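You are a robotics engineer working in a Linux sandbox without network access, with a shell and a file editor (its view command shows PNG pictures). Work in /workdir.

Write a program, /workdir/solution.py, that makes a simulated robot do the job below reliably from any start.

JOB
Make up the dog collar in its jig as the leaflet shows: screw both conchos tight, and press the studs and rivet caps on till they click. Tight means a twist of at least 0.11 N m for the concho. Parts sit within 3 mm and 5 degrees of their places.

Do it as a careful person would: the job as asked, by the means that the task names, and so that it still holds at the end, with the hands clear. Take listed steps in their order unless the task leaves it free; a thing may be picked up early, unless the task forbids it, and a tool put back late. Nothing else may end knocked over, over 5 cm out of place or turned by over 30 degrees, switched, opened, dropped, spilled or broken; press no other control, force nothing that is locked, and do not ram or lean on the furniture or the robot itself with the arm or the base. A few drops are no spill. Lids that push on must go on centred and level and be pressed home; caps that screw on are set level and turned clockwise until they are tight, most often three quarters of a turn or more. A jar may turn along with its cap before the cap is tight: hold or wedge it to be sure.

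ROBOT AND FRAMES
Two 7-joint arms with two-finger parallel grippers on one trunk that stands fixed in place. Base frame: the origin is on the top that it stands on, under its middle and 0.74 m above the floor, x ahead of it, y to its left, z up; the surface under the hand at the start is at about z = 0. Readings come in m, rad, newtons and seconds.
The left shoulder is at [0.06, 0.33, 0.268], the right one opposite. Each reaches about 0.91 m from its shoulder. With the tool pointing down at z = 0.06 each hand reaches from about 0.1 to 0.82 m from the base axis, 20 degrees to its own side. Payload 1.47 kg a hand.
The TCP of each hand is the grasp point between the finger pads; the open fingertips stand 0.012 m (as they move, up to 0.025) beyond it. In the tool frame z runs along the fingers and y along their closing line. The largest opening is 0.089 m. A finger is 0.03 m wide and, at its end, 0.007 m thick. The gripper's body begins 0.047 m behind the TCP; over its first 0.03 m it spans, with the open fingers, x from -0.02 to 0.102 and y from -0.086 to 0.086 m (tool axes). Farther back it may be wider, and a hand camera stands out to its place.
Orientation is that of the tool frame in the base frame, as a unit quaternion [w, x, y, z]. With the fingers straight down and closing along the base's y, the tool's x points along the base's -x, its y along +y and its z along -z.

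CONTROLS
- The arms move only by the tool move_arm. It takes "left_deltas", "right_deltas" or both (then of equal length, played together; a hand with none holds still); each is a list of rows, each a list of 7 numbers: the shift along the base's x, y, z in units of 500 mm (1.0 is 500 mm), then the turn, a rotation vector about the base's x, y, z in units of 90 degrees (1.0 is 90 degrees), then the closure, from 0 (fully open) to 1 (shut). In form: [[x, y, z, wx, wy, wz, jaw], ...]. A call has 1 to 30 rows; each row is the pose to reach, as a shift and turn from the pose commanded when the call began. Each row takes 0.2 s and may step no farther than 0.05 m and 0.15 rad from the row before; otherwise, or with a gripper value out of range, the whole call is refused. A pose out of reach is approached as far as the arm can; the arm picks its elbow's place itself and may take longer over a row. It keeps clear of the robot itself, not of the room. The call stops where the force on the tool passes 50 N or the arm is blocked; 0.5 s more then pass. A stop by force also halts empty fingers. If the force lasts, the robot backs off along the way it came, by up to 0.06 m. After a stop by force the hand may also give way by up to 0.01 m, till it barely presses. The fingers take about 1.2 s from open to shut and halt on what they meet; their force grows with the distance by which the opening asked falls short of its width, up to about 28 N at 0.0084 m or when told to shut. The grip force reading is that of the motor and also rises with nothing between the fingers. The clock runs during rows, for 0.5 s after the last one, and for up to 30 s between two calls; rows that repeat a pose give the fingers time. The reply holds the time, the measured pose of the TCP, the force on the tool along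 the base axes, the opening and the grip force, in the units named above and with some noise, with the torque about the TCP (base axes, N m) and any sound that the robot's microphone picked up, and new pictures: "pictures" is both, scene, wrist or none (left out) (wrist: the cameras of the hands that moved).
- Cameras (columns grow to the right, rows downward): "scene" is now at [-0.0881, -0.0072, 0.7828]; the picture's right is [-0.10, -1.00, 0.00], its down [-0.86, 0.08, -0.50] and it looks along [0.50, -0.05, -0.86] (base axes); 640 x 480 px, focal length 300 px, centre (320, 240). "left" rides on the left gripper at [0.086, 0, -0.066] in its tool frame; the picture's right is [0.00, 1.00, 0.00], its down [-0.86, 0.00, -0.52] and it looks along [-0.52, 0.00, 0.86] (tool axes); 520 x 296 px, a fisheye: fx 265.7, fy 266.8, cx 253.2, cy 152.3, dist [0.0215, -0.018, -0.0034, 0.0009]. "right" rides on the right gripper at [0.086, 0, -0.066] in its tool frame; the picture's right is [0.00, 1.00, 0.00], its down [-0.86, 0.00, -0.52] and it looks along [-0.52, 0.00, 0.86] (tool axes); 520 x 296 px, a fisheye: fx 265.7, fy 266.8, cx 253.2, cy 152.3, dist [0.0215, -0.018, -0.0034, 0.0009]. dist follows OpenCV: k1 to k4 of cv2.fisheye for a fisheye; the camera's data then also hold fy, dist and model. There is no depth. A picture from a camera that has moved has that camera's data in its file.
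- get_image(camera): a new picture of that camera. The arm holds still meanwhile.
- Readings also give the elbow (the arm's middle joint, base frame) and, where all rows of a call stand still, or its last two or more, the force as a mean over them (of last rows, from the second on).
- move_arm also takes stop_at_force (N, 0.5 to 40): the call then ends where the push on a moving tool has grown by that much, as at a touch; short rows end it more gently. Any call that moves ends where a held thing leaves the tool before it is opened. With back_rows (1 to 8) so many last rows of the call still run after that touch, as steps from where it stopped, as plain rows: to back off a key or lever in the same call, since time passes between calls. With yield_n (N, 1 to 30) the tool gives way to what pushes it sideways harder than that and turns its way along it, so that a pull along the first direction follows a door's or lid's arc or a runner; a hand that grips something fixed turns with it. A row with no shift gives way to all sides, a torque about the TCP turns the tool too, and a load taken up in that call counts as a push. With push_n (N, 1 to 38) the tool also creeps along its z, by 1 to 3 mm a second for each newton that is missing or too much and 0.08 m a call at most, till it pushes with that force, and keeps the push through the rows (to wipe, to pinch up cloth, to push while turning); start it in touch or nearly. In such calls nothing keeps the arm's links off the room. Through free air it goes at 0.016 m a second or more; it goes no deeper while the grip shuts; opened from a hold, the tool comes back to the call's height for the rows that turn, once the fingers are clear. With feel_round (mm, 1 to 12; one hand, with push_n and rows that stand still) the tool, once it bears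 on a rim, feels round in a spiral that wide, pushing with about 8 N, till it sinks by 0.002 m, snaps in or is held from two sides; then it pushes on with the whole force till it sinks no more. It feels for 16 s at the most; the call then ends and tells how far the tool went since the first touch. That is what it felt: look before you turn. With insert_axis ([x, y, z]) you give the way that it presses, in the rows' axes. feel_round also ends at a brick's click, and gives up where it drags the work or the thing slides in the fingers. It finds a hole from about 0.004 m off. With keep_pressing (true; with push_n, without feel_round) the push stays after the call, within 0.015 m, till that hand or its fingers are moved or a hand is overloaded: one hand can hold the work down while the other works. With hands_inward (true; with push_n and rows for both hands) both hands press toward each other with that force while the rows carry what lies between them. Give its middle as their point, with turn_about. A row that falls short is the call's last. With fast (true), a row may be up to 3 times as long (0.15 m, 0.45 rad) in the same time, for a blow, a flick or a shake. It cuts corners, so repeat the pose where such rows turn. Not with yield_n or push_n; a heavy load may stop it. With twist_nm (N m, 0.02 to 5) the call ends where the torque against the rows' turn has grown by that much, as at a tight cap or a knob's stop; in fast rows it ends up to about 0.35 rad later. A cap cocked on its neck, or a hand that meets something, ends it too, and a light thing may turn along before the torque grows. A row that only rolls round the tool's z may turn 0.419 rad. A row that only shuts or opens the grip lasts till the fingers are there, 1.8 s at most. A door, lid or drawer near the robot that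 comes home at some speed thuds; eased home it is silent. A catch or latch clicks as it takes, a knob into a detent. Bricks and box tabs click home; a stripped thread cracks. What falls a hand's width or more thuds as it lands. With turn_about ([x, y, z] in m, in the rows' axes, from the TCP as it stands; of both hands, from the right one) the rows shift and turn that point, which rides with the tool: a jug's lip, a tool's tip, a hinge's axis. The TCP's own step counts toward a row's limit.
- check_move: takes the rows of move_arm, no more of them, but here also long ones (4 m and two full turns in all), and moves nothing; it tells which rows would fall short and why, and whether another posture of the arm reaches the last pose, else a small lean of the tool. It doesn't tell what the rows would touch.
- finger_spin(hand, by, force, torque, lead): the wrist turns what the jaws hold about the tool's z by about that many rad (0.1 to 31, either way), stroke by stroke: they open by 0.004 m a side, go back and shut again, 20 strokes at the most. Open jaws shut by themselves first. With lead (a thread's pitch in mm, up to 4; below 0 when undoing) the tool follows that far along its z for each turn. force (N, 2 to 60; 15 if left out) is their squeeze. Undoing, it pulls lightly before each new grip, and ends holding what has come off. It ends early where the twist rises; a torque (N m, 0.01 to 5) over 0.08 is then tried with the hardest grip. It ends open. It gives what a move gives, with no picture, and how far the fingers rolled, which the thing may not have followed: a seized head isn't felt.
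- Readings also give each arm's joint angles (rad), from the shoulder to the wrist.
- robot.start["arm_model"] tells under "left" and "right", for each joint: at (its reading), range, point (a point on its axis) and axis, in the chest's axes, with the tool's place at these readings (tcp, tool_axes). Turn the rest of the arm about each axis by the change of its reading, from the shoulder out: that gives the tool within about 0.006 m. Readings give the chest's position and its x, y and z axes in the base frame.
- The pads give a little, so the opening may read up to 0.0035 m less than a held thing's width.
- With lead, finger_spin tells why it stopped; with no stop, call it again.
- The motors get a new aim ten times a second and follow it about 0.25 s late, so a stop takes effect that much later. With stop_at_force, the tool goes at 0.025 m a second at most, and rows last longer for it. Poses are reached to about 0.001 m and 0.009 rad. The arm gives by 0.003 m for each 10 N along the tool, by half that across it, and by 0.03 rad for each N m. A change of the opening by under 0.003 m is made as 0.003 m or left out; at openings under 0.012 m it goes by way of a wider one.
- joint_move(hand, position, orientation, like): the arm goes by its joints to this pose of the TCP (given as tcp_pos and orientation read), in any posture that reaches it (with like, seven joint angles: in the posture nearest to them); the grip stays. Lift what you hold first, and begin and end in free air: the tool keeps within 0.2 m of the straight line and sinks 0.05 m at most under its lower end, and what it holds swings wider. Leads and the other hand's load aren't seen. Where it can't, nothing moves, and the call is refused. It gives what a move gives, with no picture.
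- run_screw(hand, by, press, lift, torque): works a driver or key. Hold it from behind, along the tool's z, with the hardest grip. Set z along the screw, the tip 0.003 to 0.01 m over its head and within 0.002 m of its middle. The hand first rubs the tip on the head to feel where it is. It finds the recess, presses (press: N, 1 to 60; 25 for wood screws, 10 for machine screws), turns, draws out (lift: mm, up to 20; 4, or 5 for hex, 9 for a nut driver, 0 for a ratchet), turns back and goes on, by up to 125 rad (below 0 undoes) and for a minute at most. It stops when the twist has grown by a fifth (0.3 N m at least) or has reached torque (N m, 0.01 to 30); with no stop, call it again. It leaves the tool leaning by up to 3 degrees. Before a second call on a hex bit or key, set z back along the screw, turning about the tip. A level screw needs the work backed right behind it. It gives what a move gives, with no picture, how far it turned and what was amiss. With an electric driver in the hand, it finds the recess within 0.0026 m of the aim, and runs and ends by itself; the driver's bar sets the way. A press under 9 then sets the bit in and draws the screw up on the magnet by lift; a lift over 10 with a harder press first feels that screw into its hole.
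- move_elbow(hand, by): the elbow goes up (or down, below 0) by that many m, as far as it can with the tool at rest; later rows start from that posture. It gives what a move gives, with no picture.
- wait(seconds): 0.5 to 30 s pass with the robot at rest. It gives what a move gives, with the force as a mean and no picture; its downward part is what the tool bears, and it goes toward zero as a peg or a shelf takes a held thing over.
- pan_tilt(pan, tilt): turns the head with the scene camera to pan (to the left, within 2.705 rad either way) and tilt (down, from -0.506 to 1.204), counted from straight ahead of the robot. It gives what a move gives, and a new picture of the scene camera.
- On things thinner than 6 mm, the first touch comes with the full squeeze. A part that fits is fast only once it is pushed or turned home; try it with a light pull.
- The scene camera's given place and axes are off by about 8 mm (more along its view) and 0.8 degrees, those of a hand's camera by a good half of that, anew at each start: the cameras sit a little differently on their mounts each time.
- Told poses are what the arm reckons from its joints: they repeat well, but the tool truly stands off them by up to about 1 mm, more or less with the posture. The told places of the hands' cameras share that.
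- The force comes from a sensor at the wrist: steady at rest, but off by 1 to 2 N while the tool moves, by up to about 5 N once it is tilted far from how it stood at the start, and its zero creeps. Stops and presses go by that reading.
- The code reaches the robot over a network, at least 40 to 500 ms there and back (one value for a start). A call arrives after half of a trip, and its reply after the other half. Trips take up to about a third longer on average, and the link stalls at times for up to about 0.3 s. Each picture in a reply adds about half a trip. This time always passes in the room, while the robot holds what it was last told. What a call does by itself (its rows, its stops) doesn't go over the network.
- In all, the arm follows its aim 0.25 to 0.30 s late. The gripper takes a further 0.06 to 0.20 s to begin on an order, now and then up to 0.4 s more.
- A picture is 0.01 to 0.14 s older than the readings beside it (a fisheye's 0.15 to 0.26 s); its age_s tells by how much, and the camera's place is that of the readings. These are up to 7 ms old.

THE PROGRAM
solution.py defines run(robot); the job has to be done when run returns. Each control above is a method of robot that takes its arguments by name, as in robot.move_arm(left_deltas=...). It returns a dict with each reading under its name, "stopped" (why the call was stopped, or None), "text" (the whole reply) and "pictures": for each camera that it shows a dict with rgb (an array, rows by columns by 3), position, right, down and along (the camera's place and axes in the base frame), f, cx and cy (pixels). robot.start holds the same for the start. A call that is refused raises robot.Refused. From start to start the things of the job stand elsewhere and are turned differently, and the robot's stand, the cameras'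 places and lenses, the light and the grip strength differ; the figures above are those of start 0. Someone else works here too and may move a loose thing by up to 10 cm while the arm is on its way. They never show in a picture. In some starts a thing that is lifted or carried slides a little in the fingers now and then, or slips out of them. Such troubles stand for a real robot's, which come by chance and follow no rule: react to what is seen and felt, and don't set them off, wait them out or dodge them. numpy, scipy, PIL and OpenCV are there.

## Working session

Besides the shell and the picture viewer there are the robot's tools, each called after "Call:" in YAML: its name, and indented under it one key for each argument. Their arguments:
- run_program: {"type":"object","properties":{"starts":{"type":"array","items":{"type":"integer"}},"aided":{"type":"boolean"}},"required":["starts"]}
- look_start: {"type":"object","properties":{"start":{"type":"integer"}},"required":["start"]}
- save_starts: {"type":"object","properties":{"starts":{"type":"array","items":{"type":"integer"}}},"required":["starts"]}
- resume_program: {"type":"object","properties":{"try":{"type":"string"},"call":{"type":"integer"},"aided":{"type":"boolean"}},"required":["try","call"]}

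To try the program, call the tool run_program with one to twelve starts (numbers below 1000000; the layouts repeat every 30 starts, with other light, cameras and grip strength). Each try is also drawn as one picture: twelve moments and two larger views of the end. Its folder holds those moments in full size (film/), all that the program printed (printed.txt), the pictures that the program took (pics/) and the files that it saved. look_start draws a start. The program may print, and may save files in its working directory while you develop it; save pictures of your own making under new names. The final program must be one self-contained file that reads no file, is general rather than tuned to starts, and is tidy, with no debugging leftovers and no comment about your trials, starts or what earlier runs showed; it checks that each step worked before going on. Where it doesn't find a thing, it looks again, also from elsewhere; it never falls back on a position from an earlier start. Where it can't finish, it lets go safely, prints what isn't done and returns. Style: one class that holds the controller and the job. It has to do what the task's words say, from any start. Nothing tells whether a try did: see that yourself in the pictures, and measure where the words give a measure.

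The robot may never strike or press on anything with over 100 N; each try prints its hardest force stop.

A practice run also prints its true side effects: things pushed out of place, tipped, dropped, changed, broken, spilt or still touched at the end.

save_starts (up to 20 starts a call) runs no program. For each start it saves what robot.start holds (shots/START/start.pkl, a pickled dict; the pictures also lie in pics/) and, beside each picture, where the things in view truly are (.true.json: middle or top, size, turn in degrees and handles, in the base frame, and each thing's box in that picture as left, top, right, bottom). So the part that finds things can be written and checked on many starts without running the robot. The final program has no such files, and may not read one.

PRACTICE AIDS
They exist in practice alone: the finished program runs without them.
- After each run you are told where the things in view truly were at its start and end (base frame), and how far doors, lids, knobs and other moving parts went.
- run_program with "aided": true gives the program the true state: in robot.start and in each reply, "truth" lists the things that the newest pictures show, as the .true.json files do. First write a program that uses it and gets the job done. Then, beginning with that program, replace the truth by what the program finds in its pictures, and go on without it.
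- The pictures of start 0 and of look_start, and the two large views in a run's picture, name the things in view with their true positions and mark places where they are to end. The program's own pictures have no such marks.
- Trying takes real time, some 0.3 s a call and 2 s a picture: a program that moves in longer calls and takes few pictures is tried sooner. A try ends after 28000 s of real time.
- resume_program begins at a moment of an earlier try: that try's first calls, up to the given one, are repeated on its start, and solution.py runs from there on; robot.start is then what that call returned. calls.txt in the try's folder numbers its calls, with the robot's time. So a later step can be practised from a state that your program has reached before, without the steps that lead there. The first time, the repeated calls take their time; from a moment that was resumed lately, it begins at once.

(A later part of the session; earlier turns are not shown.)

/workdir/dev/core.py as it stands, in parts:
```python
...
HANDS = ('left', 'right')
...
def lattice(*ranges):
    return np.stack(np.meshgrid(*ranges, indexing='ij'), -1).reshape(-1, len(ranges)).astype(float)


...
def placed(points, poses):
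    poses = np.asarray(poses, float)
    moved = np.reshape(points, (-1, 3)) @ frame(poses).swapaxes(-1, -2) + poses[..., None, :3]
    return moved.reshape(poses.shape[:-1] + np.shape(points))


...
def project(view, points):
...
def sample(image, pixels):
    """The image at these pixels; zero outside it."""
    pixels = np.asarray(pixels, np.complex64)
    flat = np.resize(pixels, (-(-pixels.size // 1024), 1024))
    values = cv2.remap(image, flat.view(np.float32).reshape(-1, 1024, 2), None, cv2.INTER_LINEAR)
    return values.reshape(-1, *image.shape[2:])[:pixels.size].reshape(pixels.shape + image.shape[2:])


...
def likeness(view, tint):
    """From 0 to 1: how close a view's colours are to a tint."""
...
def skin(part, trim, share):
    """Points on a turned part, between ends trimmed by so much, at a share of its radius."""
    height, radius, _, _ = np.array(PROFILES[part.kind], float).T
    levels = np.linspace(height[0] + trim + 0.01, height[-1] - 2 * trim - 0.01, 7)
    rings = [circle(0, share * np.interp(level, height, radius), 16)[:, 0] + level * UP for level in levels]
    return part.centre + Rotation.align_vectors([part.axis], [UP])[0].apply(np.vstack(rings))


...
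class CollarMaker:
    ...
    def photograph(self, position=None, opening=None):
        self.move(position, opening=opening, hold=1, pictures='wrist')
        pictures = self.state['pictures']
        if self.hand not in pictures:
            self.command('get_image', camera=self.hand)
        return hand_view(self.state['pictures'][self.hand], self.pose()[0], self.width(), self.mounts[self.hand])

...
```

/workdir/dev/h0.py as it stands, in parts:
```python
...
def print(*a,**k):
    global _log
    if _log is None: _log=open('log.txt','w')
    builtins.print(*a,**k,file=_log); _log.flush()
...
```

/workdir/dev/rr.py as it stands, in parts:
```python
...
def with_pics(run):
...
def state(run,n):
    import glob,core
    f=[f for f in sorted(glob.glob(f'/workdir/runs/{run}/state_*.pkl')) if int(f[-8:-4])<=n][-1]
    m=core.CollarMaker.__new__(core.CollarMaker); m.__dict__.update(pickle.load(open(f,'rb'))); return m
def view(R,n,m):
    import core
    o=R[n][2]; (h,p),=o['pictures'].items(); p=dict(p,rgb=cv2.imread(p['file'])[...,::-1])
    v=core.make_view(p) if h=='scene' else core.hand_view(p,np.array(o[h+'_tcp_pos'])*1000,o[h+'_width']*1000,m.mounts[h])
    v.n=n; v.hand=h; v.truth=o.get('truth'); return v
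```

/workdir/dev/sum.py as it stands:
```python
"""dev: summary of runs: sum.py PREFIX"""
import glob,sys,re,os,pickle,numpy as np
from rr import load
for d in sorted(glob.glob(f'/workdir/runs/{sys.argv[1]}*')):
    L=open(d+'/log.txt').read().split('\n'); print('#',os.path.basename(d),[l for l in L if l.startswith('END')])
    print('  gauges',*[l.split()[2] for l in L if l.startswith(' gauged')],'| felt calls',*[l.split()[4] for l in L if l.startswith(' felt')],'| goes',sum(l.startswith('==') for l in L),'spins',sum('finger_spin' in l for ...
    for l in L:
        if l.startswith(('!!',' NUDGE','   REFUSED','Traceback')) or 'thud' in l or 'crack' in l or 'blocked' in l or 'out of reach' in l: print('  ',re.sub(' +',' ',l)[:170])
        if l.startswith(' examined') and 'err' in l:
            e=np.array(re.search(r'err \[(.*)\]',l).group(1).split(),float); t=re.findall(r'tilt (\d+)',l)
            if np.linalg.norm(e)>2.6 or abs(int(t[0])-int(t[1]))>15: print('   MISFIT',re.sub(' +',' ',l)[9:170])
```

Call:
run_program:
  starts: [102,107,87,88,76,60,68,71]
  aided: true

```text
start 102: the program ran to its end; ended at 1343 s after 645 calls; force stops 0; side effects: none; picture: runs/019_start102/film.png
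truly, at the start (base frame, m): tan face strap middle [0.413, -0.105, 0.024], turned -90.0 degrees; brass collar plate middle [0.338, -0.03, 0.022], turned -90.0 degrees; red rosette middle [0.338, -0.205, 0.023], turned -90.0 degrees; red rosette middle [0.338, -0.265, 0.023], turned -90.0 degrees; lead ring tab middle [0.411, 0.157, 0.036], turned -90.0 degrees; rivet cap middle [0.507, 0.126, 0.006], turned 58.0 degrees; rivet cap middle [0.454, 0.024, 0.006], turned -91.0 degrees; concho middle [0.467, -0.159, 0.007], turned 118.0 degrees; concho middle [0.299, -0.451, 0.007], turned -112.0 degrees; cone stud middle [0.319, 0.222, 0.019], turned -15.0 degrees; cone stud middle [0.43, 0.116, 0.019], turned 7.0 degrees; cone stud middle [0.467, -0.049, 0.007], turned 156.0 degrees; cone stud middle [0.359, -0.419, 0.019], turned 85.0 degrees; cone stud middle [0.401, -0.404, 0.019], turned -113.0 degrees; cone stud middle [0.375, -0.328, 0.019], turned 61.0 degrees; collar leaflet middle [0.621, -0.159, 0.133], turned -96.0 degrees
truly, at the end (base frame, m): tan face strap middle [0.261, -0.093, 0.018], turned -90.0 degrees; brass collar plate middle [0.26, -0.092, 0.021], turned -91.0 degrees; red rosette middle [0.26, 0.003, 0.021], turned -90.0 degrees; red rosette middle [0.26, -0.189, 0.021], turned -90.0 degrees; lead ring tab middle [0.26, 0.083, 0.034], turned -90.0 degrees; rivet cap middle [0.26, -0.069, 0.028], turned 31.0 degrees; rivet cap middle [0.26, -0.117, 0.028], turned 120.0 degrees; concho middle [0.26, 0.003, 0.029], turned 36.0 degrees; concho middle [0.26, -0.189, 0.029], turned -171.0 degrees; cone stud middle [0.26, 0.073, 0.033], turned -148.0 degrees; cone stud middle [0.26, 0.041, 0.029], turned -136.0 degrees; cone stud middle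 [0.26, -0.035, 0.029], turned -78.0 degrees; cone stud middle [0.26, -0.227, 0.029], turned -160.0 degrees; cone stud middle [0.26, -0.259, 0.029], turned 19.0 degrees; cone stud middle [0.26, -0.151, 0.029], turned -43.0 degrees; blue sewing spool middle [0.23, -0.53, 0.022], turned -90.0 degrees
Setback: no clear route for the right arm.
The collar is made up.

start 107: the program ran to its end; ended at 1412 s after 626 calls; force stops 0; side effects: none; picture: runs/019_start107/film.png
truly, at the start (base frame, m): tan face strap middle [0.413, -0.005, 0.024], turned -90.0 degrees; brass collar plate middle [0.338, 0.07, 0.022], turned -90.0 degrees; red rosette middle [0.338, -0.105, 0.023], turned -90.0 degrees; red rosette middle [0.338, -0.165, 0.023], turned -90.0 degrees; lead ring tab middle [0.411, 0.257, 0.036], turned -90.0 degrees; rivet cap middle [0.488, 0.011, 0.006], turned -33.0 degrees; rivet cap middle [0.48, -0.121, 0.006], turned 163.0 degrees; concho middle [0.477, 0.051, 0.007], turned -100.0 degrees; concho middle [0.3, -0.347, 0.012], turned 105.0 degrees; cone stud middle [0.251, 0.346, 0.006], turned 96.0 degrees; cone stud middle [0.373, 0.139, 0.019], turned -152.0 degrees; cone stud middle [0.503, 0.229, 0.007], turned 72.0 degrees; cone stud middle [0.462, -0.281, 0.007], turned 115.0 degrees; cone stud middle [0.368, -0.237, 0.019], turned 73.0 degrees; cone stud middle [0.4, -0.345, 0.007], turned -91.0 degrees; collar board middle [0.33, -0.005, 0.013], turned -90.0 degrees
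truly, at the end (base frame, m): tan face strap middle [0.26, 0.006, 0.018], turned -90.0 degrees; brass collar plate middle [0.259, 0.006, 0.021], turned -90.0 degrees; red rosette middle [0.259, 0.102, 0.021], turned -89.0 degrees; red rosette middle [0.26, -0.089, 0.021], turned -90.0 degrees; lead ring tab middle [0.26, 0.182, 0.034], turned -90.0 degrees; rivet cap middle [0.26, 0.031, 0.028], turned -134.0 degrees; rivet cap middle [0.26, -0.017, 0.028], turned 140.0 degrees; concho middle [0.26, 0.103, 0.029], turned -176.0 degrees; concho middle [0.26, -0.089, 0.029], turned -3.0 degrees; cone stud middle [0.26, -0.159, 0.029], turned 83.0 degrees; cone stud middle [0.26, -0.127, 0.029], turned 152.0 degrees; cone stud middle [0.26, 0.065, 0.029], turned 39.0 degrees; cone stud middle [0.26, -0.051, 0.029], turned 59.0 degrees; clamp bolt middle [0.255, -0.574, 0.03], turned -36.0 degrees; blue sewing spool middle [0.23, -0.43, 0.022], turned -90.0 degrees; spool washer middle [0.32, -0.508, 0.019], turned -90.0 degrees
Setback: the concho has been moved.
Setback: the concho is not where it was expected.
The collar is made up.

start 87: the program ran to its end; ended at 2658 s after 1157 calls; force stops 0; side effects: none; picture: runs/019_start87/film.png
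truly, at the start (base frame, m): tan face strap middle [0.413, -0.005, 0.024], turned -90.0 degrees; brass collar plate middle [0.338, 0.07, 0.022], turned -90.0 degrees; red rosette middle [0.338, -0.105, 0.023], turned -90.0 degrees; red rosette middle [0.338, -0.165, 0.023], turned -90.0 degrees; lead ring tab middle [0.411, 0.257, 0.036], turned -90.0 degrees; rivet cap middle [0.489, 0.054, 0.006], turned -1.0 degrees; rivet cap middle [0.481, 0.114, 0.006], turned -111.0 degrees; concho middle [0.489, -0.085, 0.007], turned -78.0 degrees; concho middle [0.268, -0.372, 0.007], turned -112.0 degrees; cone stud middle [0.315, 0.343, 0.007], turned 116.0 degrees; cone stud middle [0.459, 0.156, 0.007], turned -61.0 degrees; cone stud middle [0.502, 0.252, 0.007], turned -133.0 degrees; cone stud middle [0.377, -0.349, 0.009], turned -117.0 degrees; cone stud middle [0.418, -0.317, 0.019], turned 113.0 degrees; cone stud middle [0.343, -0.221, 0.019], turned 126.0 degrees; collar leaflet middle [0.604, -0.039, 0.133], turned -91.0 degrees
truly, at the end (base frame, m): tan face strap middle [0.261, 0.007, 0.018], turned -90.0 degrees; brass collar plate middle [0.261, 0.007, 0.021], turned -90.0 degrees; red rosette middle [0.261, 0.103, 0.021], turned -105.0 degrees; red rosette middle [0.261, -0.089, 0.021], turned -89.0 degrees; lead ring tab middle [0.261, 0.182, 0.034], turned -91.0 degrees; concho middle [0.26, 0.103, 0.029], turned -46.0 degrees; concho middle [0.26, -0.089, 0.029], turned 153.0 degrees; cone stud middle [0.377, -0.349, 0.009], turned -117.0 degrees; cream sewing spool middle [0.37, -0.43, 0.022], turned -90.0 degrees; spool pin middle [0.415, -0.587, 0.046], turned 90.0 degrees; red sewing spool middle [0.3, -0.43, 0.022], turned -90.0 degrees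; spool washer middle [0.32, -0.508, 0.019], turned -90.0 degrees; spool pin middle [0.415, -0.631, 0.046], turned 90.0 degrees; spool washer middle [0.32, -0.565, 0.019], turned -90.0 degrees; clamp bolt middle [0.255, -0.574, 0.03], turned -36.0 degrees; bolt rest middle [0.285, -0.565, 0.016], turned -90.0 degrees
Setback: no clear route for the right arm.
Setback: the part slipped out of the fingers.
Setback: the part slipped out of the fingers.
Setback: no stud is to be seen.
Setback: the stud is not where it was expected.
Setback: the stud is not where it was expected.
Setback: no stud is to be seen.
Setback: no stud is to be seen.
Setback: no stud is to be seen.
Setback: no stud is to be seen.
Setback: no stud is to be seen.
Setback: no stud is to be seen.
Setback: no stud is to be seen.
Setback: the stud is not where it was expected.
Setback: no stud is to be seen.
DEV ABORT

start 88: the program ran to its end; ended at 1735 s after 667 calls; force stops 0; side effects: none; picture: runs/019_start88/film.png
truly, at the start (base frame, m): tan face strap middle [0.413, -0.105, 0.024], turned -90.0 degrees; brass collar plate middle [0.338, -0.03, 0.022], turned -90.0 degrees; red rosette middle [0.338, -0.205, 0.023], turned -90.0 degrees; red rosette middle [0.338, -0.265, 0.023], turned -90.0 degrees; lead ring tab middle [0.411, 0.157, 0.036], turned -90.0 degrees; rivet cap middle [0.464, -0.042, 0.006], turned -95.0 degrees; rivet cap middle [0.472, -0.26, 0.006], turned -164.0 degrees; concho middle [0.493, -0.212, 0.007], turned 177.0 degrees; concho middle [0.405, -0.47, 0.007], turned 157.0 degrees; cone stud middle [0.315, 0.245, 0.007], turned 48.0 degrees; cone stud middle [0.466, 0.087, 0.007], turned -178.0 degrees; cone stud middle [0.336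, 0.133, 0.019], turned -13.0 degrees; cone stud middle [0.411, -0.36, 0.019], turned 103.0 degrees; cone stud middle [0.34, -0.392, 0.019], turned -90.0 degrees; cone stud middle [0.298, -0.453, 0.007], turned 94.0 degrees; collar board middle [0.33, -0.105, 0.013], turned -90.0 degrees
truly, at the end (base frame, m): tan face strap middle [0.26, -0.092, 0.018], turned -90.0 degrees; brass collar plate middle [0.261, -0.092, 0.021], turned -90.0 degrees; red rosette middle [0.261, 0.004, 0.021], turned -90.0 degrees; red rosette middle [0.26, -0.189, 0.021], turned -91.0 degrees; lead ring tab middle [0.261, 0.083, 0.034], turned -90.0 degrees; rivet cap middle [0.26, -0.069, 0.028], turned 170.0 degrees; rivet cap middle [0.26, -0.117, 0.028], turned -164.0 degrees; concho middle [0.26, 0.003, 0.029], turned -179.0 degrees; concho middle [0.26, -0.189, 0.029], turned 130.0 degrees; cone stud middle [0.26, 0.041, 0.029], turned 154.0 degrees; cone stud middle [0.26, -0.035, 0.029], turned 20.0 degrees; cone stud middle [0.26, 0.073, 0.033], turned -152.0 degrees; cone stud middle [0.26, -0.151, 0.029], turned -5.0 degrees; cone stud middle [0.26, -0.227, 0.029], turned -38.0 degrees; cone stud middle [0.26, -0.259, 0.029], turned 15.0 degrees; blue sewing spool middle [0.23, -0.53, 0.022], turned -90.0 degrees
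The collar is made up.

start 76: the program ran to its end; ended at 1307 s after 601 calls; force stops 0; side effects: none; picture: runs/019_start76/film.png
truly, at the start (base frame, m): tan face strap middle [0.413, -0.005, 0.024], turned -90.0 degrees; brass collar plate middle [0.338, 0.07, 0.022], turned -90.0 degrees; red rosette middle [0.338, -0.105, 0.023], turned -90.0 degrees; red rosette middle [0.338, -0.165, 0.023], turned -90.0 degrees; lead ring tab middle [0.411, 0.257, 0.036], turned -90.0 degrees; rivet cap middle [0.458, -0.126, 0.006], turned -22.0 degrees; rivet cap middle [0.473, -0.199, 0.006], turned 58.0 degrees; concho middle [0.346, -0.003, 0.019], turned 82.0 degrees; concho middle [0.376, -0.33, 0.019], turned 150.0 degrees; cone stud middle [0.314, 0.32, 0.019], turned 87.0 degrees; cone stud middle [0.501, 0.15, 0.007], turned 7.0 degrees; cone stud middle [0.334, -0.052, 0.019], turned 60.0 degrees; cone stud middle [0.373, -0.288, 0.019], turned 21.0 degrees; cone stud middle [0.457, -0.315, 0.009], turned 3.0 degrees; cone stud middle [0.411, -0.288, 0.019], turned 8.0 degrees; collar board middle [0.33, -0.005, 0.013], turned -90.0 degrees
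truly, at the end (base frame, m): tan face strap middle [0.26, 0.007, 0.018], turned -90.0 degrees; brass collar plate middle [0.259, 0.007, 0.021], turned -90.0 degrees; red rosette middle [0.259, 0.102, 0.021], turned -90.0 degrees; red rosette middle [0.26, -0.089, 0.021], turned -90.0 degrees; lead ring tab middle [0.258, 0.183, 0.034], turned -90.0 degrees; rivet cap middle [0.259, 0.031, 0.028], turned -111.0 degrees; rivet cap middle [0.26, -0.017, 0.028], turned 63.0 degrees; concho middle [0.259, 0.103, 0.029], turned 73.0 degrees; concho middle [0.26, -0.089, 0.029], turned 160.0 degrees; cone stud middle [0.26, -0.051, 0.029], turned -20.0 degrees; cone stud middle [0.26, -0.159, 0.029], turned 159.0 degrees; cone stud middle [0.26, -0.127, 0.029], turned 49.0 degrees; clamp bolt middle [0.255, -0.574, 0.03], turned -36.0 degrees; blue sewing spool middle [0.23, -0.43, 0.022], turned -90.0 degrees; spool washer middle [0.32, -0.508, 0.019], turned -90.0 degrees; spool washer middle [0.32, -0.565, 0.019], turned -90.0 degrees
The collar is made up.

start 60: the program ran to its end; ended at 1763 s after 717 calls; force stops 0; side effects: none; picture: runs/019_start60/film.png
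truly, at the start (base frame, m): tan face strap middle [0.363, -0.055, 0.024], turned -90.0 degrees; brass collar plate middle [0.288, 0.02, 0.022], turned -90.0 degrees; red rosette middle [0.288, -0.155, 0.023], turned -90.0 degrees; red rosette middle [0.288, -0.215, 0.023], turned -90.0 degrees; lead ring tab middle [0.361, 0.207, 0.036], turned -90.0 degrees; rivet cap middle [0.412, -0.116, 0.006], turned 85.0 degrees; rivet cap middle [0.32, 0.012, 0.018], turned 167.0 degrees; concho middle [0.412, 0.069, 0.007], turned -167.0 degrees; concho middle [0.393, -0.396, 0.013], turned 108.0 degrees; cone stud middle [0.365, 0.292, 0.006], turned 19.0 degrees; cone stud middle [0.321, 0.04, 0.019], turned -9.0 degrees; cone stud middle [0.317, 0.109, 0.019], turned 178.0 degrees; cone stud middle [0.408, -0.35, 0.007], turned 123.0 degrees; cone stud middle [0.391, -0.294, 0.019], turned 97.0 degrees; cone stud middle [0.325, -0.267, 0.019], turned -73.0 degrees; collar leaflet middle [0.565, 0.056, 0.133], turned -89.0 degrees
truly, at the end (base frame, m): tan face strap middle [0.21, -0.043, 0.018], turned -90.0 degrees; brass collar plate middle [0.209, -0.043, 0.021], turned -90.0 degrees; red rosette middle [0.209, 0.053, 0.021], turned -90.0 degrees; red rosette middle [0.21, -0.138, 0.021], turned -90.0 degrees; lead ring tab middle [0.209, 0.133, 0.034], turned -90.0 degrees; rivet cap middle [0.21, -0.067, 0.028], turned 3.0 degrees; rivet cap middle [0.21, -0.019, 0.028], turned 81.0 degrees; concho middle [0.21, 0.053, 0.029], turned 102.0 degrees; concho middle [0.21, -0.139, 0.029], turned 21.0 degrees; cone stud middle [0.21, 0.015, 0.029], turned 3.0 degrees; cone stud middle [0.21, -0.177, 0.029], turned -79.0 degrees; cone stud middle [0.21, -0.209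, 0.029], turned -177.0 degrees; cone stud middle [0.21, -0.101, 0.029], turned 148.0 degrees; clamp bolt middle [0.205, -0.624, 0.03], turned -36.0 degrees; red sewing spool middle [0.25, -0.48, 0.022], turned -90.0 degrees; blue sewing spool middle [0.18, -0.48, 0.022], turned -90.0 degrees
Setback: the stud is not where it was expected.
Setback: the stud has been moved.
The collar is made up.

start 68: the program ran to its end; ended at 1233 s after 594 calls; force stops 0; side effects: none; picture: runs/019_start68/film.png
truly, at the start (base frame, m): tan face strap middle [0.413, -0.005, 0.024], turned -90.0 degrees; brass collar plate middle [0.338, 0.07, 0.022], turned -90.0 degrees; red rosette middle [0.338, -0.105, 0.023], turned -90.0 degrees; red rosette middle [0.338, -0.165, 0.023], turned -90.0 degrees; lead ring tab middle [0.411, 0.257, 0.036], turned -90.0 degrees; rivet cap middle [0.46, 0.213, 0.006], turned -80.0 degrees; rivet cap middle [0.48, -0.083, 0.006], turned 173.0 degrees; concho middle [0.49, 0.142, 0.007], turned -135.0 degrees; concho middle [0.368, -0.349, 0.007], turned 106.0 degrees; cone stud middle [0.482, 0.263, 0.007], turned 150.0 degrees; cone stud middle [0.327, 0.185, 0.019], turned 104.0 degrees; cone stud middle [0.46, 0.061, 0.007], turned 55.0 degrees; cone stud middle [0.455, -0.235, 0.006], turned 3.0 degrees; cone stud middle [0.319, -0.241, 0.019], turned 10.0 degrees; cone stud middle [0.34, -0.308, 0.019], turned -57.0 degrees; collar leaflet middle [0.623, 0.015, 0.133], turned -84.0 degrees
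truly, at the end (base frame, m): tan face strap middle [0.261, 0.008, 0.018], turned -90.0 degrees; brass collar plate middle [0.26, 0.007, 0.021], turned -90.0 degrees; red rosette middle [0.261, 0.103, 0.021], turned -90.0 degrees; red rosette middle [0.261, -0.089, 0.021], turned -90.0 degrees; lead ring tab middle [0.261, 0.182, 0.034], turned -90.0 degrees; rivet cap middle [0.26, -0.017, 0.028], turned -166.0 degrees; rivet cap middle [0.26, 0.031, 0.028], turned 161.0 degrees; concho middle [0.26, 0.103, 0.029], turned -162.0 degrees; concho middle [0.26, -0.089, 0.029], turned 109.0 degrees; cone stud middle [0.26, 0.065, 0.029], turned 91.0 degrees; cone stud middle [0.26, -0.159, 0.029], turned 145.0 degrees; cone stud middle [0.26, -0.051, 0.029], turned -163.0 degrees; cone stud middle [0.26, -0.127, 0.029], turned 3.0 degrees; clamp bolt middle [0.255, -0.574, 0.03], turned -36.0 degrees; blue sewing spool middle [0.23, -0.43, 0.022], turned -90.0 degrees; spool washer middle [0.32, -0.508, 0.019], turned -90.0 degrees
The collar is made up.

start 71: the program ran to its end; ended at 1487 s after 703 calls; force stops 0; side effects: none; picture: runs/019_start71/film.png
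truly, at the start (base frame, m): tan face strap middle [0.413, -0.105, 0.024], turned -90.0 degrees; brass collar plate middle [0.338, -0.03, 0.022], turned -90.0 degrees; red rosette middle [0.338, -0.205, 0.023], turned -90.0 degrees; red rosette middle [0.338, -0.265, 0.023], turned -90.0 degrees; lead ring tab middle [0.411, 0.157, 0.036], turned -90.0 degrees; rivet cap middle [0.455, 0.123, 0.006], turned 37.0 degrees; rivet cap middle [0.485, -0.219, 0.006], turned 172.0 degrees; concho middle [0.345, 0.043, 0.019], turned -48.0 degrees; concho middle [0.402, -0.369, 0.019], turned 157.0 degrees; cone stud middle [0.314, 0.245, 0.007], turned 103.0 degrees; cone stud middle [0.461, -0.058, 0.007], turned -35.0 degrees; cone stud middle [0.456, 0.045, 0.007], turned 12.0 degrees; cone stud middle [0.382, -0.454, 0.007], turned -83.0 degrees; cone stud middle [0.34, -0.422, 0.019], turned -132.0 degrees; cone stud middle [0.424, -0.454, 0.006], turned -106.0 degrees; cream sewing spool middle [0.37, -0.53, 0.022], turned -90.0 degrees
truly, at the end (base frame, m): tan face strap middle [0.259, -0.094, 0.018], turned -90.0 degrees; brass collar plate middle [0.26, -0.093, 0.021], turned -88.0 degrees; red rosette middle [0.26, 0.003, 0.021], turned -90.0 degrees; red rosette middle [0.259, -0.189, 0.021], turned -88.0 degrees; lead ring tab middle [0.259, 0.082, 0.034], turned -89.0 degrees; rivet cap middle [0.26, -0.069, 0.028], turned 60.0 degrees; rivet cap middle [0.26, -0.117, 0.028], turned 127.0 degrees; concho middle [0.26, 0.003, 0.029], turned -62.0 degrees; concho middle [0.26, -0.189, 0.029], turned -30.0 degrees; cone stud middle [0.26, -0.227, 0.029], turned -40.0 degrees; cone stud middle [0.26, 0.041, 0.029], turned 168.0 degrees; cone stud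 middle [0.26, 0.073, 0.033], turned -54.0 degrees; cone stud middle [0.26, -0.151, 0.029], turned 74.0 degrees; cone stud middle [0.26, -0.035, 0.029], turned 137.0 degrees; cone stud middle [0.26, -0.259, 0.029], turned -132.0 degrees; blue sewing spool middle [0.23, -0.53, 0.022], turned -90.0 degrees
Setback: no clear route for the right arm.
Setback: the stud is not where it was expected.
The collar is made up.
```

```bash
cd /workdir; dev/py sum.py 019 | cut -c1-190; head -22 runs/019_start87/log.txt | cut -c1-160
```

```text
# 019_start102 ['END 645 1342.9 142.443585599']
  gauges 0.2 0.1 0.6 0.6 0.5 0.2 0.1 0.0 0.4 0.4 | felt calls 2 2 2 2 2 2 2 2 8 2 2 2 2 2 2 | goes 25 spins 4
    REFUSED 252 joint_move it found no way there; nothing moved
   !! SETBACK 252 fasten put_on travel no clear route for the right arm
# 019_start107 ['END 626 1412.2 138.033869639']
  gauges 0.1 0.2 0.8 0.5 0.8 0.5 0.3 0.2 0.4 0.1 | felt calls 2 2 2 2 2 2 5 2 2 2 2 2 2 2 2 | goes 26 spins 4
   !! SETBACK 225 fasten take_part take_part the concho has been moved
   !! SETBACK 239 fasten examine examine the concho is not where it was expected
# 019_start60 ['END 717 1763.0 158.214830127']
  gauges 0.2 -0.3 0.7 0.8 0.8 0.4 0.2 0.0 0.1 0.1 | felt calls 2 2 2 2 2 2 2 2 2 2 2 2 2 8 8 | goes 30 spins 4
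   !! SETBACK 522 fasten examine examine the stud is not where it was expected
   MISFIT  604 <stud [ 391.4 -296.7 21.3] tilt 3 az -153 q 0.38 d 0.75> TRUE stud [ 391. -294. 19.] tilt 90 yaw 97.0 err [ 0.4 -2.7 2.3]
   !! SETBACK 606 fasten take_part take_part the stud has been moved
    NUDGE 613 <stud [ 390.8 -293.8 19.1] tilt 88 az 98 q 0.47 d 0.21>
   MISFIT  628 <stud [ 375.7 -297.9 17.9] tilt 122 az 107 q 0.32 d 0.62> TRUE stud [ 375. -296. 19.] tilt 90 yaw -174.0 err [ 0.7 -1.9 -1.1]
# 019_start68 ['END 594 1232.6 149.346252072']
  gauges 0.4 0.6 1.1 0.8 0.5 0.6 0.3 0.1 0.3 0.2 | felt calls 2 2 2 2 2 2 2 2 8 2 2 2 2 2 2 | goes 23 spins 4
# 019_start71 ['END 703 1487.3 165.227975088']
  gauges 0.1 -0.1 0.9 0.6 0.3 0.6 0.2 0.1 0.7 0.1 | felt calls 2 2 2 2 2 2 2 2 8 2 2 2 2 2 2 | goes 27 spins 4
    REFUSED 249 joint_move it found no way there; nothing moved
   !! SETBACK 249 fasten put_on travel no clear route for the right arm
   !! SETBACK 553 fasten examine examine the stud is not where it was expected
# 019_start76 ['END 601 1307.1 132.684990333']
  gauges 0.0 0.3 0.4 0.2 0.7 0.4 0.4 0.2 0.3 0.3 | felt calls 2 2 2 2 2 2 5 2 2 2 2 2 2 2 2 | goes 23 spins 4
# 019_start87 ['END 1157 2657.8 667.262351874']
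  gauges 0.3 0.3 0.9 0.9 0.5 0.9 0.5 1.3 0.2 | felt calls 2 2 2 2 2 2 2 2 2 2 2 2 2 2 | goes 41 spins 4
    REFUSED 241 joint_move it found no way there; nothing moved
   !! SETBACK 241 fasten take_part take_part travel no clear route for the right arm
   !! SETBACK 573 fasten put_on travel swing command the part slipped out of the fingers
   !! SETBACK 629 fasten take_part take_part move command the part slipped out of the fingers
   !! SETBACK 703 fasten next_part no stud is to be seen
   !! SETBACK 737 fasten examine examine the stud is not where it was expected
   !! SETBACK 749 fasten examine examine the stud is not where it was expected
   !! SETBACK 793 fasten next_part no stud is to be seen
   !! SETBACK 837 fasten next_part no stud is to be seen
   !! SETBACK 881 fasten next_part no stud is to be seen
   !! SETBACK 925 fasten next_part no stud is to be seen
   !! SETBACK 969 fasten next_part no stud is to be seen
   !! SETBACK 1013 fasten next_part no stud is to be seen
   !! SETBACK 1057 fasten next_part no stud is to be seen
   !! SETBACK 1113 fasten examine examine the stud is not where it was expected
   !! SETBACK 1157 fasten next_part no stud is to be seen
   !! DEV ABORT
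# 019_start88 ['END 667 1734.4 150.175691021']
  gauges -0.2 0.0 0.6 1.0 0.7 0.3 -0.2 0.0 -0.2 0.4 | felt calls 2 2 2 2 2 2 2 2 2 2 2 2 2 2 2 | goes 26 spins 4
== 0 t=0 cpu=0 survey
    mount q 1.27 [330.1  -5.    0. ] [0.1 0.  0. ]
    mount q 1.25 [330.4  -4.9   0. ] [-0.  0.  0.]
    fit bright 18 q 1.10 moved [4.5 2.2 0. ] [-0.2  0.   0. ]
 board [330.4  -4.9   0. ] [-0.  0.  0.] leaflet [528.5 -34.5   0. ] [ -1.5   0.  -59. ] mounts [-6.7 -1.5 -0.6 -0.5  0.1 -0. ] [ 2.3  0.5 -0.5 -0.4  0.   0.4]
   <stud [ 343.3 -221.1   20.4] tilt 79 az 123 q 0.61 d 0.88>
   <concho [ 268.4 -372.3    7.2] tilt 164 az 79 q 0.29 d 0.73>
   <stud [459.3 156.3   6.8] tilt 90 az 29 q 0.41 d 0.37>
   <stud [ 419.1 -318.3   18.9] tilt 89 az 112 q 0.42 d 0.75>
   <stud [502.1 253.8   6.9] tilt 89 az -128 q 0.47 d 0.42>
   <concho [489.2 -84.6   7.4] tilt 2 az 169 q 0.83 d 0.41>
   <stud [314.  343.7   6.8] tilt 90 az 118 q 0.29 d 0.32>
   <cap [489.3  53.9   6. ] tilt 0 az -155 q 0.70 d 0.76>
   <cap [480.7 114.3   6.4] tilt 89 az 157 q 0.56 d 0.84>
   <stud [ 376.9 -351.3    5.6] tilt 119 az -95 q 0.18 d 0.51>
   <spool [ 230.6 -430.6   22.1] tilt 0 az 24 q 1.28 d 0.00>
   <spool [ 300.3 -430.7   22.1] tilt 0 az 76 q 1.25 d 0.00>
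   <spool [ 370.6 -430.6   22.3] tilt 1 az 156 q 1.07 d 0.00>
== 42 t=86 cpu=81 lay strap
    fit bright 1 q 1.48 moved [ 0.1 -0.2  0. ] [-0.  0.  0.]
 closed 48 right aim [413.5  -5.1  44.3] at [413.4  -5.   43.9] x [0.0, 1.0, 0.0] width 32.8 for 33.0
    fit bright 1 q 1.47 moved [ 0.1 -0.1 -0.2] [-0.1  0.2  0. ]
```

```bash
cd /workdir; cat dev/mont.py; cat > dev/look.py <<'E'
"""dev: crops of a point in a run's pictures: look.py RUN x y z from to"""
from rr import *
from core import *
from mont import mont
run=sys.argv[1]; P=np.array(sys.argv[2:5],float); a,b=map(int,sys.argv[5:7]); kind=sys.argv[7] if len(sys.argv)>7 else 'stud'
R=with_pics(run); ims=[]; m=state(run,max(a,42))
for n in range(a,b+1):
    if n in R and R[n][2].get('pictures') and 'scene' not in R[n][2]['pictures']:
        v=view(R,n,m); px=project(v,P); d=np.linalg.norm(v.origin-P)
        if d<340 and sample(v.clear,np.array([px]))[0]>0.5:
            h=int(28*266/d); c=(float(px.real),float(px.imag))
            im=cv2.resize(cv2.getRectSubPix(v.rgb,(2*h,2*h),c)[...,::-1].astype(np.uint8),(160,160),interpolation=cv2.INTER_CUBIC)
            lk=cv2.resize(cv2.getRectSubPix(likeness(v,kind).astype(np.float32),(2*h,2*h),c),(160,160))
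            im=np.vstack([im,np.dstack([lk*255]*3).astype(np.uint8)]); cv2.putText(im,f'{n} {v.hand[0]} d{d:.0f}',(2,12),0,0.45,(0,255,255)); ims.append(im)
            print(n,np.median(cv2.getRectSubPix(v.rgb,(5,5),c).reshape(-1,3),0),end=' ')
ims=ims[:16]; ims+=[ims[0]*0]*(-len(ims)%8)
cv2.imwrite('/workdir/dev/out.png',np.vstack([np.hstack(ims[i:i+8]) for i in range(0,len(ims),8)]))
E
dev/py look.py 019_start87 377 -349 9 0 800
```

```text
import sys,cv2,numpy as np,os
def mont(files,out,cols=2,scale=2,crop=None):
    ims=[]
    for f in files:
        im=cv2.imread(f) if isinstance(f,str) else f.copy()
        if crop: im=im[crop[1]:crop[3],crop[0]:crop[2]]
        im=cv2.resize(im,None,fx=scale,fy=scale,interpolation=cv2.INTER_CUBIC)
        if isinstance(f,str): cv2.putText(im,os.path.basename(f)[:-4],(3,14),0,0.5,(0,255,255),1)
        ims.append(im)
    H=max(i.shape[0] for i in ims);W=max(i.shape[1] for i in ims)
    ims=[cv2.copyMakeBorder(i,0,H-i.shape[0]+2,0,W-i.shape[1]+2,cv2.BORDER_CONSTANT) for i in ims]
    while len(ims)%cols: ims.append(np.zeros_like(ims[0]))
    cv2.imwrite(out,np.vstack([np.hstack(ims[i:i+cols]) for i in range(0,len(ims),cols)]))
if __name__=='__main__':
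    out,cols,scale=sys.argv[1],int(sys.argv[2]),float(sys.argv[3])
    a=sys.argv[4:];crop=None
    if ',' in a[0]: crop=[int(v) for v in a[0].split(',')];a=a[1:]
    mont(a,out,cols,scale,crop)
38 [106.2  86.7  71.5] 40 [94.5 79.6 72.1] 42 [138.7 119.7 107.3] 234 [169.6 130.6  97.3] 236 [85.  74.3 68.6] 238 [114.9  96.4  82.9] 244 [156.8 134.5 117.8] 246 [127.6 100.4  80.1] 248 [127.7 105.   86.4] 488 [105.4  87.6  72. ] 492 [104.9  91.8  82.1] 494 [90.4 75.7 63. ] 539 [180.4 164.1 157.8] 541 [99.5 86.4 75.4] 543 [98.  82.6 68.7] 546 [113.3  93.7  80.8] 677 [104.1  85.4  71.1] 679 [110.8  91.5  75.9] 681 [140.9 120.6 103.2] 699 [92.  76.8 63.9] 701 [99.8 83.4 72.3] 703 [104.8  86.3  71.6] 721 [103.5  84.2  71.3] 723 [103.6  85.8  75.8] 725 [152.7 137.4 122.4] 727 [109.   92.9  77.5] 729 [99.7 83.9 73.6] 731 [152.8 117.5  88.4] 733 [183.5 144.1 108.6] 735 [123.9 106.7  86.9] 737 [126.4 106.   86.6] 739 [100.7  88.9  82. ] 741 [126.6  97.3  73.9] 743 [164.5 126.3  95.5] 745 [193.1 156.5 125.1] 747 [111.2  90.3  75.5] 749 [111.2  91.2  77. ] 767 [93.7 79.7 66.3] 769 [91.7 78.7 69.2] 771 [146.2 124.9 109.6] 789 [100.7  82.6  70.7] 791 [94.4 81.3 72.9] 793 [123.7 101.4  81.2] 
```

View /workdir/dev/out.png

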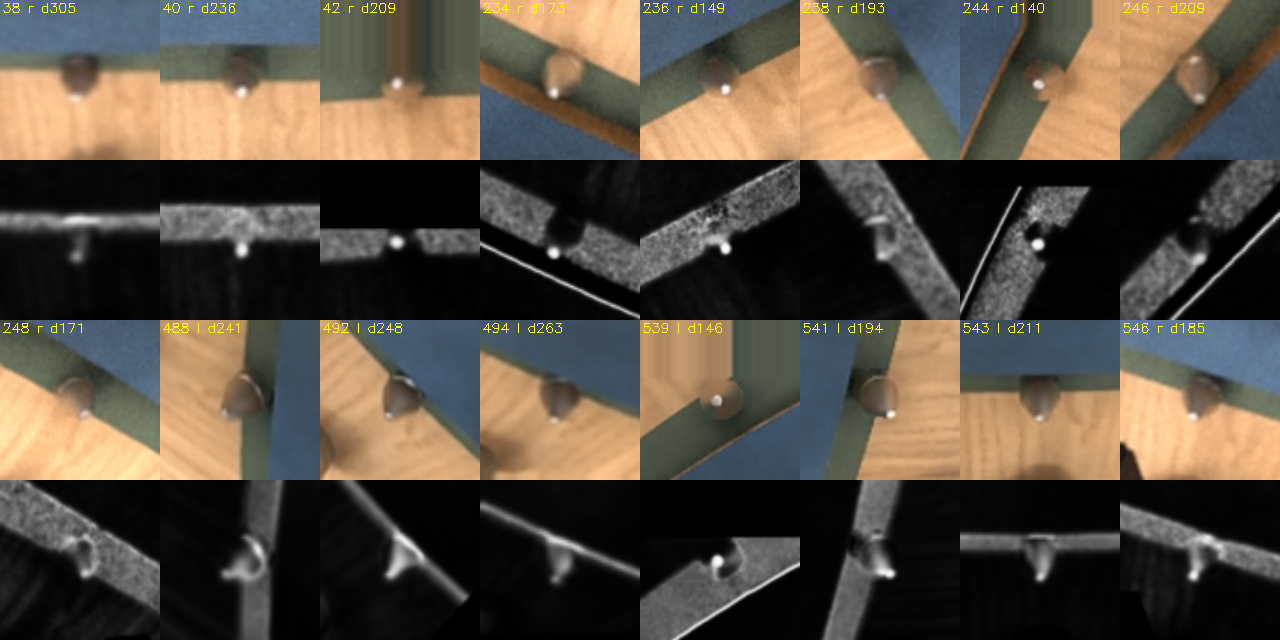

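```bash
cd /workdir; cat > dev/cols.py <<'E'
from rr import *
from core import *
import glob,os
np.set_printoptions(precision=2,suppress=True,linewidth=200)
KIND={'rivet cap':'cap','concho':'concho','cone stud':'stud'}
def lr(c): c=np.asarray(c,float); return np.log((c[...,[0,2]]+2)/(c[...,[1]]+2))
for d in sorted(glob.glob('/workdir/runs/01[4569]_*')):
    run=os.path.basename(d)
    if len(glob.glob(d+'/state_*'))<2: continue
    R=with_pics(run); n1=int(sorted(glob.glob(d+'/state_*'))[1][-8:-4]); m=state(run,n1)
    for hand in HANDS:
        V=[view(R,n,m) for n in range(1,n1+1) if hand in R[n][2].get('pictures',{})]
        def med(pts,vs=V):
            out=[]
            for v in vs:
                px=project(v,pts); ok=sample(v.clear,px)>0.9; out.append(sample(v.rgb,px)[ok&(np.linalg.norm(pts-v.origin,axis=1)<330)])
            out=np.vstack(out); return np.median(lr(out),0) if len(out) else np.array([9,9])
        board=med(placed(lattice([-25,-15,30,45],np.arange(-300,300,10),[12]),m.board))
        pv=np.array([med(placed(lattice([-25,-15,30,45],np.arange(-300,300,10),[12]),m.board),[v]) for v in V]).std(0)
        mat=med(placed(lattice([135,150,165],np.arange(-250,300,10),[0]),m.board))
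        strap=med(placed(lattice([73,93],np.arange(-190,190,10),[25.5]),m.board))
        st=[med(skin(p,1,0.6)) for p in m.parts if p.kind=='stud']; st=np.array([s for s in st if s[0]<9])
        print(run[4:],hand[0],'board',board,'sd',pv,'mat-b',mat-board,'strap-b',strap-board,'stud',np.median(st,0),'stud-b',np.median(st,0)-board)
E
dev/py cols.py
```

```text
start18 l board [-0.21  0.18] sd [2.89 2.77] mat-b [ 0.11 -0.39] strap-b [ 0.72 -0.87] stud [ 0.09 -0.1 ] stud-b [ 0.3  -0.28]
start18 r board [-0.22  0.18] sd [2.9  2.77] mat-b [ 0.11 -0.39] strap-b [ 0.67 -0.84] stud [ 0.07 -0.06] stud-b [ 0.3  -0.24]
start9 l board [-0.24  0.16] sd [2.9  2.78] mat-b [ 0.12 -0.41] strap-b [ 0.72 -0.88] stud [ 0.07 -0.12] stud-b [ 0.31 -0.29]
start9 r board [-0.22  0.18] sd [2.9  2.77] mat-b [ 0.12 -0.39] strap-b [ 0.68 -0.82] stud [ 0.06 -0.05] stud-b [ 0.28 -0.23]
start18 l board [-0.21  0.18] sd [2.89 2.77] mat-b [ 0.11 -0.39] strap-b [ 0.71 -0.87] stud [ 0.09 -0.09] stud-b [ 0.3  -0.27]
start18 r board [-0.22  0.18] sd [2.9  2.77] mat-b [ 0.11 -0.39] strap-b [ 0.68 -0.84] stud [ 0.08 -0.06] stud-b [ 0.3  -0.24]
start19 l board [-0.24  0.18] sd [2.9  2.77] mat-b [ 0.12 -0.39] strap-b [ 0.71 -0.86] stud [ 0.08 -0.1 ] stud-b [ 0.32 -0.28]
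start19 r board [-0.26  0.19] sd [2.91 2.77] mat-b [ 0.13 -0.42] strap-b [ 0.69 -0.86] stud [ 0.08 -0.13] stud-b [ 0.34 -0.32]
start72 l board [-0.31  0.22] sd [2.93 2.76] mat-b [ 0.11 -0.38] strap-b [ 0.7  -0.83] stud [ 0.   -0.06] stud-b [ 0.31 -0.28]
start72 r board [-0.3   0.25] sd [2.92 2.75] mat-b [ 0.11 -0.38] strap-b [ 0.66 -0.8 ] stud [ 0.01 -0.02] stud-b [ 0.31 -0.26]
start77 l board [-0.22  0.19] sd [2.9  2.77] mat-b [ 0.12 -0.38] strap-b [ 0.7  -0.85] stud [ 0.09 -0.11] stud-b [ 0.31 -0.3 ]
start77 r board [-0.26  0.23] sd [2.91 2.76] mat-b [ 0.12 -0.39] strap-b [ 0.67 -0.81] stud [ 0.05 -0.05] stud-b [ 0.31 -0.28]
start83 l board [-0.27  0.21] sd [2.91 2.76] mat-b [ 0.12 -0.39] strap-b [ 0.72 -0.86] stud [ 0.04 -0.09] stud-b [ 0.31 -0.3 ]
start83 r board [-0.24  0.18] sd [2.9  2.77] mat-b [ 0.11 -0.38] strap-b [ 0.67 -0.8 ] stud [ 0.06 -0.07] stud-b [ 0.29 -0.25]
start89 l board [-0.29  0.24] sd [2.92 2.75] mat-b [ 0.12 -0.38] strap-b [ 0.71 -0.84] stud [ 0.02 -0.05] stud-b [ 0.31 -0.3 ]
start89 r board [-0.24  0.24] sd [2.91 2.75] mat-b [ 0.11 -0.39] strap-b [ 0.67 -0.82] stud [ 0.08 -0.1 ] stud-b [ 0.33 -0.34]
start102 l board [-0.28  0.18] sd [2.92 2.77] mat-b [ 0.12 -0.39] strap-b [ 0.72 -0.87] stud [ 0.05 -0.11] stud-b [ 0.33 -0.29]
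start102 r board [-0.29  0.19] sd [2.92 2.77] mat-b [ 0.11 -0.38] strap-b [ 0.68 -0.8 ] stud [ 0.01 -0.06] stud-b [ 0.3  -0.25]
start107 l board [-0.27  0.2 ] sd [2.91 2.77] mat-b [ 0.12 -0.4 ] strap-b [ 0.72 -0.86] stud [ 0.05 -0.11] stud-b [ 0.32 -0.31]
start107 r board [-0.27  0.2 ] sd [2.91 2.77] mat-b [ 0.12 -0.39] strap-b [ 0.68 -0.82] stud [ 0.04 -0.06] stud-b [ 0.3  -0.25]
start60 l board [-0.31  0.29] sd [2.93 2.73] mat-b [ 0.12 -0.37] strap-b [ 0.72 -0.84] stud [ 0.02 -0.01] stud-b [ 0.33 -0.3 ]
start60 r board [-0.29  0.26] sd [2.92 2.75] mat-b [ 0.12 -0.39] strap-b [ 0.68 -0.8 ] stud [ 0.03 -0.02] stud-b [ 0.31 -0.28]
start68 l board [-0.28  0.23] sd [2.92 2.76] mat-b [ 0.12 -0.38] strap-b [ 0.71 -0.85] stud [ 0.04 -0.05] stud-b [ 0.32 -0.28]
start68 r board [-0.21  0.19] sd [2.89 2.77] mat-b [ 0.11 -0.39] strap-b [ 0.67 -0.81] stud [ 0.09 -0.08] stud-b [ 0.3  -0.27]
start71 l board [-0.25  0.15] sd [2.91 2.78] mat-b [ 0.12 -0.4 ] strap-b [ 0.71 -0.85] stud [ 0.08 -0.18] stud-b [ 0.33 -0.33]
start71 r board [-0.24  0.15] sd [2.9  2.78] mat-b [ 0.11 -0.39] strap-b [ 0.66 -0.82] stud [ 0.07 -0.16] stud-b [ 0.31 -0.31]
start76 l board [-0.27  0.2 ] sd [2.91 2.77] mat-b [ 0.12 -0.4 ] strap-b [ 0.71 -0.86] stud [ 0.04 -0.1 ] stud-b [ 0.31 -0.3 ]
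start76 r board [-0.26  0.19] sd [2.91 2.77] mat-b [ 0.11 -0.39] strap-b [ 0.67 -0.82] stud [ 0.04 -0.05] stud-b [ 0.3  -0.24]
start87 l board [-0.23  0.2 ] sd [2.9  2.77] mat-b [ 0.11 -0.38] strap-b [ 0.7  -0.85] stud [ 0.08 -0.1 ] stud-b [ 0.31 -0.3 ]
start87 r board [-0.2  0.2] sd [2.89 2.77] mat-b [ 0.12 -0.39] strap-b [ 0.65 -0.81] stud [ 0.09 -0.09] stud-b [ 0.3  -0.29]
start88 l board [-0.29  0.24] sd [2.92 2.75] mat-b [ 0.12 -0.39] strap-b [ 0.72 -0.85] stud [ 0.03 -0.05] stud-b [ 0.32 -0.28]
start88 r board [-0.27  0.23] sd [2.91 2.76] mat-b [ 0.11 -0.38] strap-b [ 0.67 -0.8 ] stud [ 0.03 -0.03] stud-b [ 0.29 -0.26]
```

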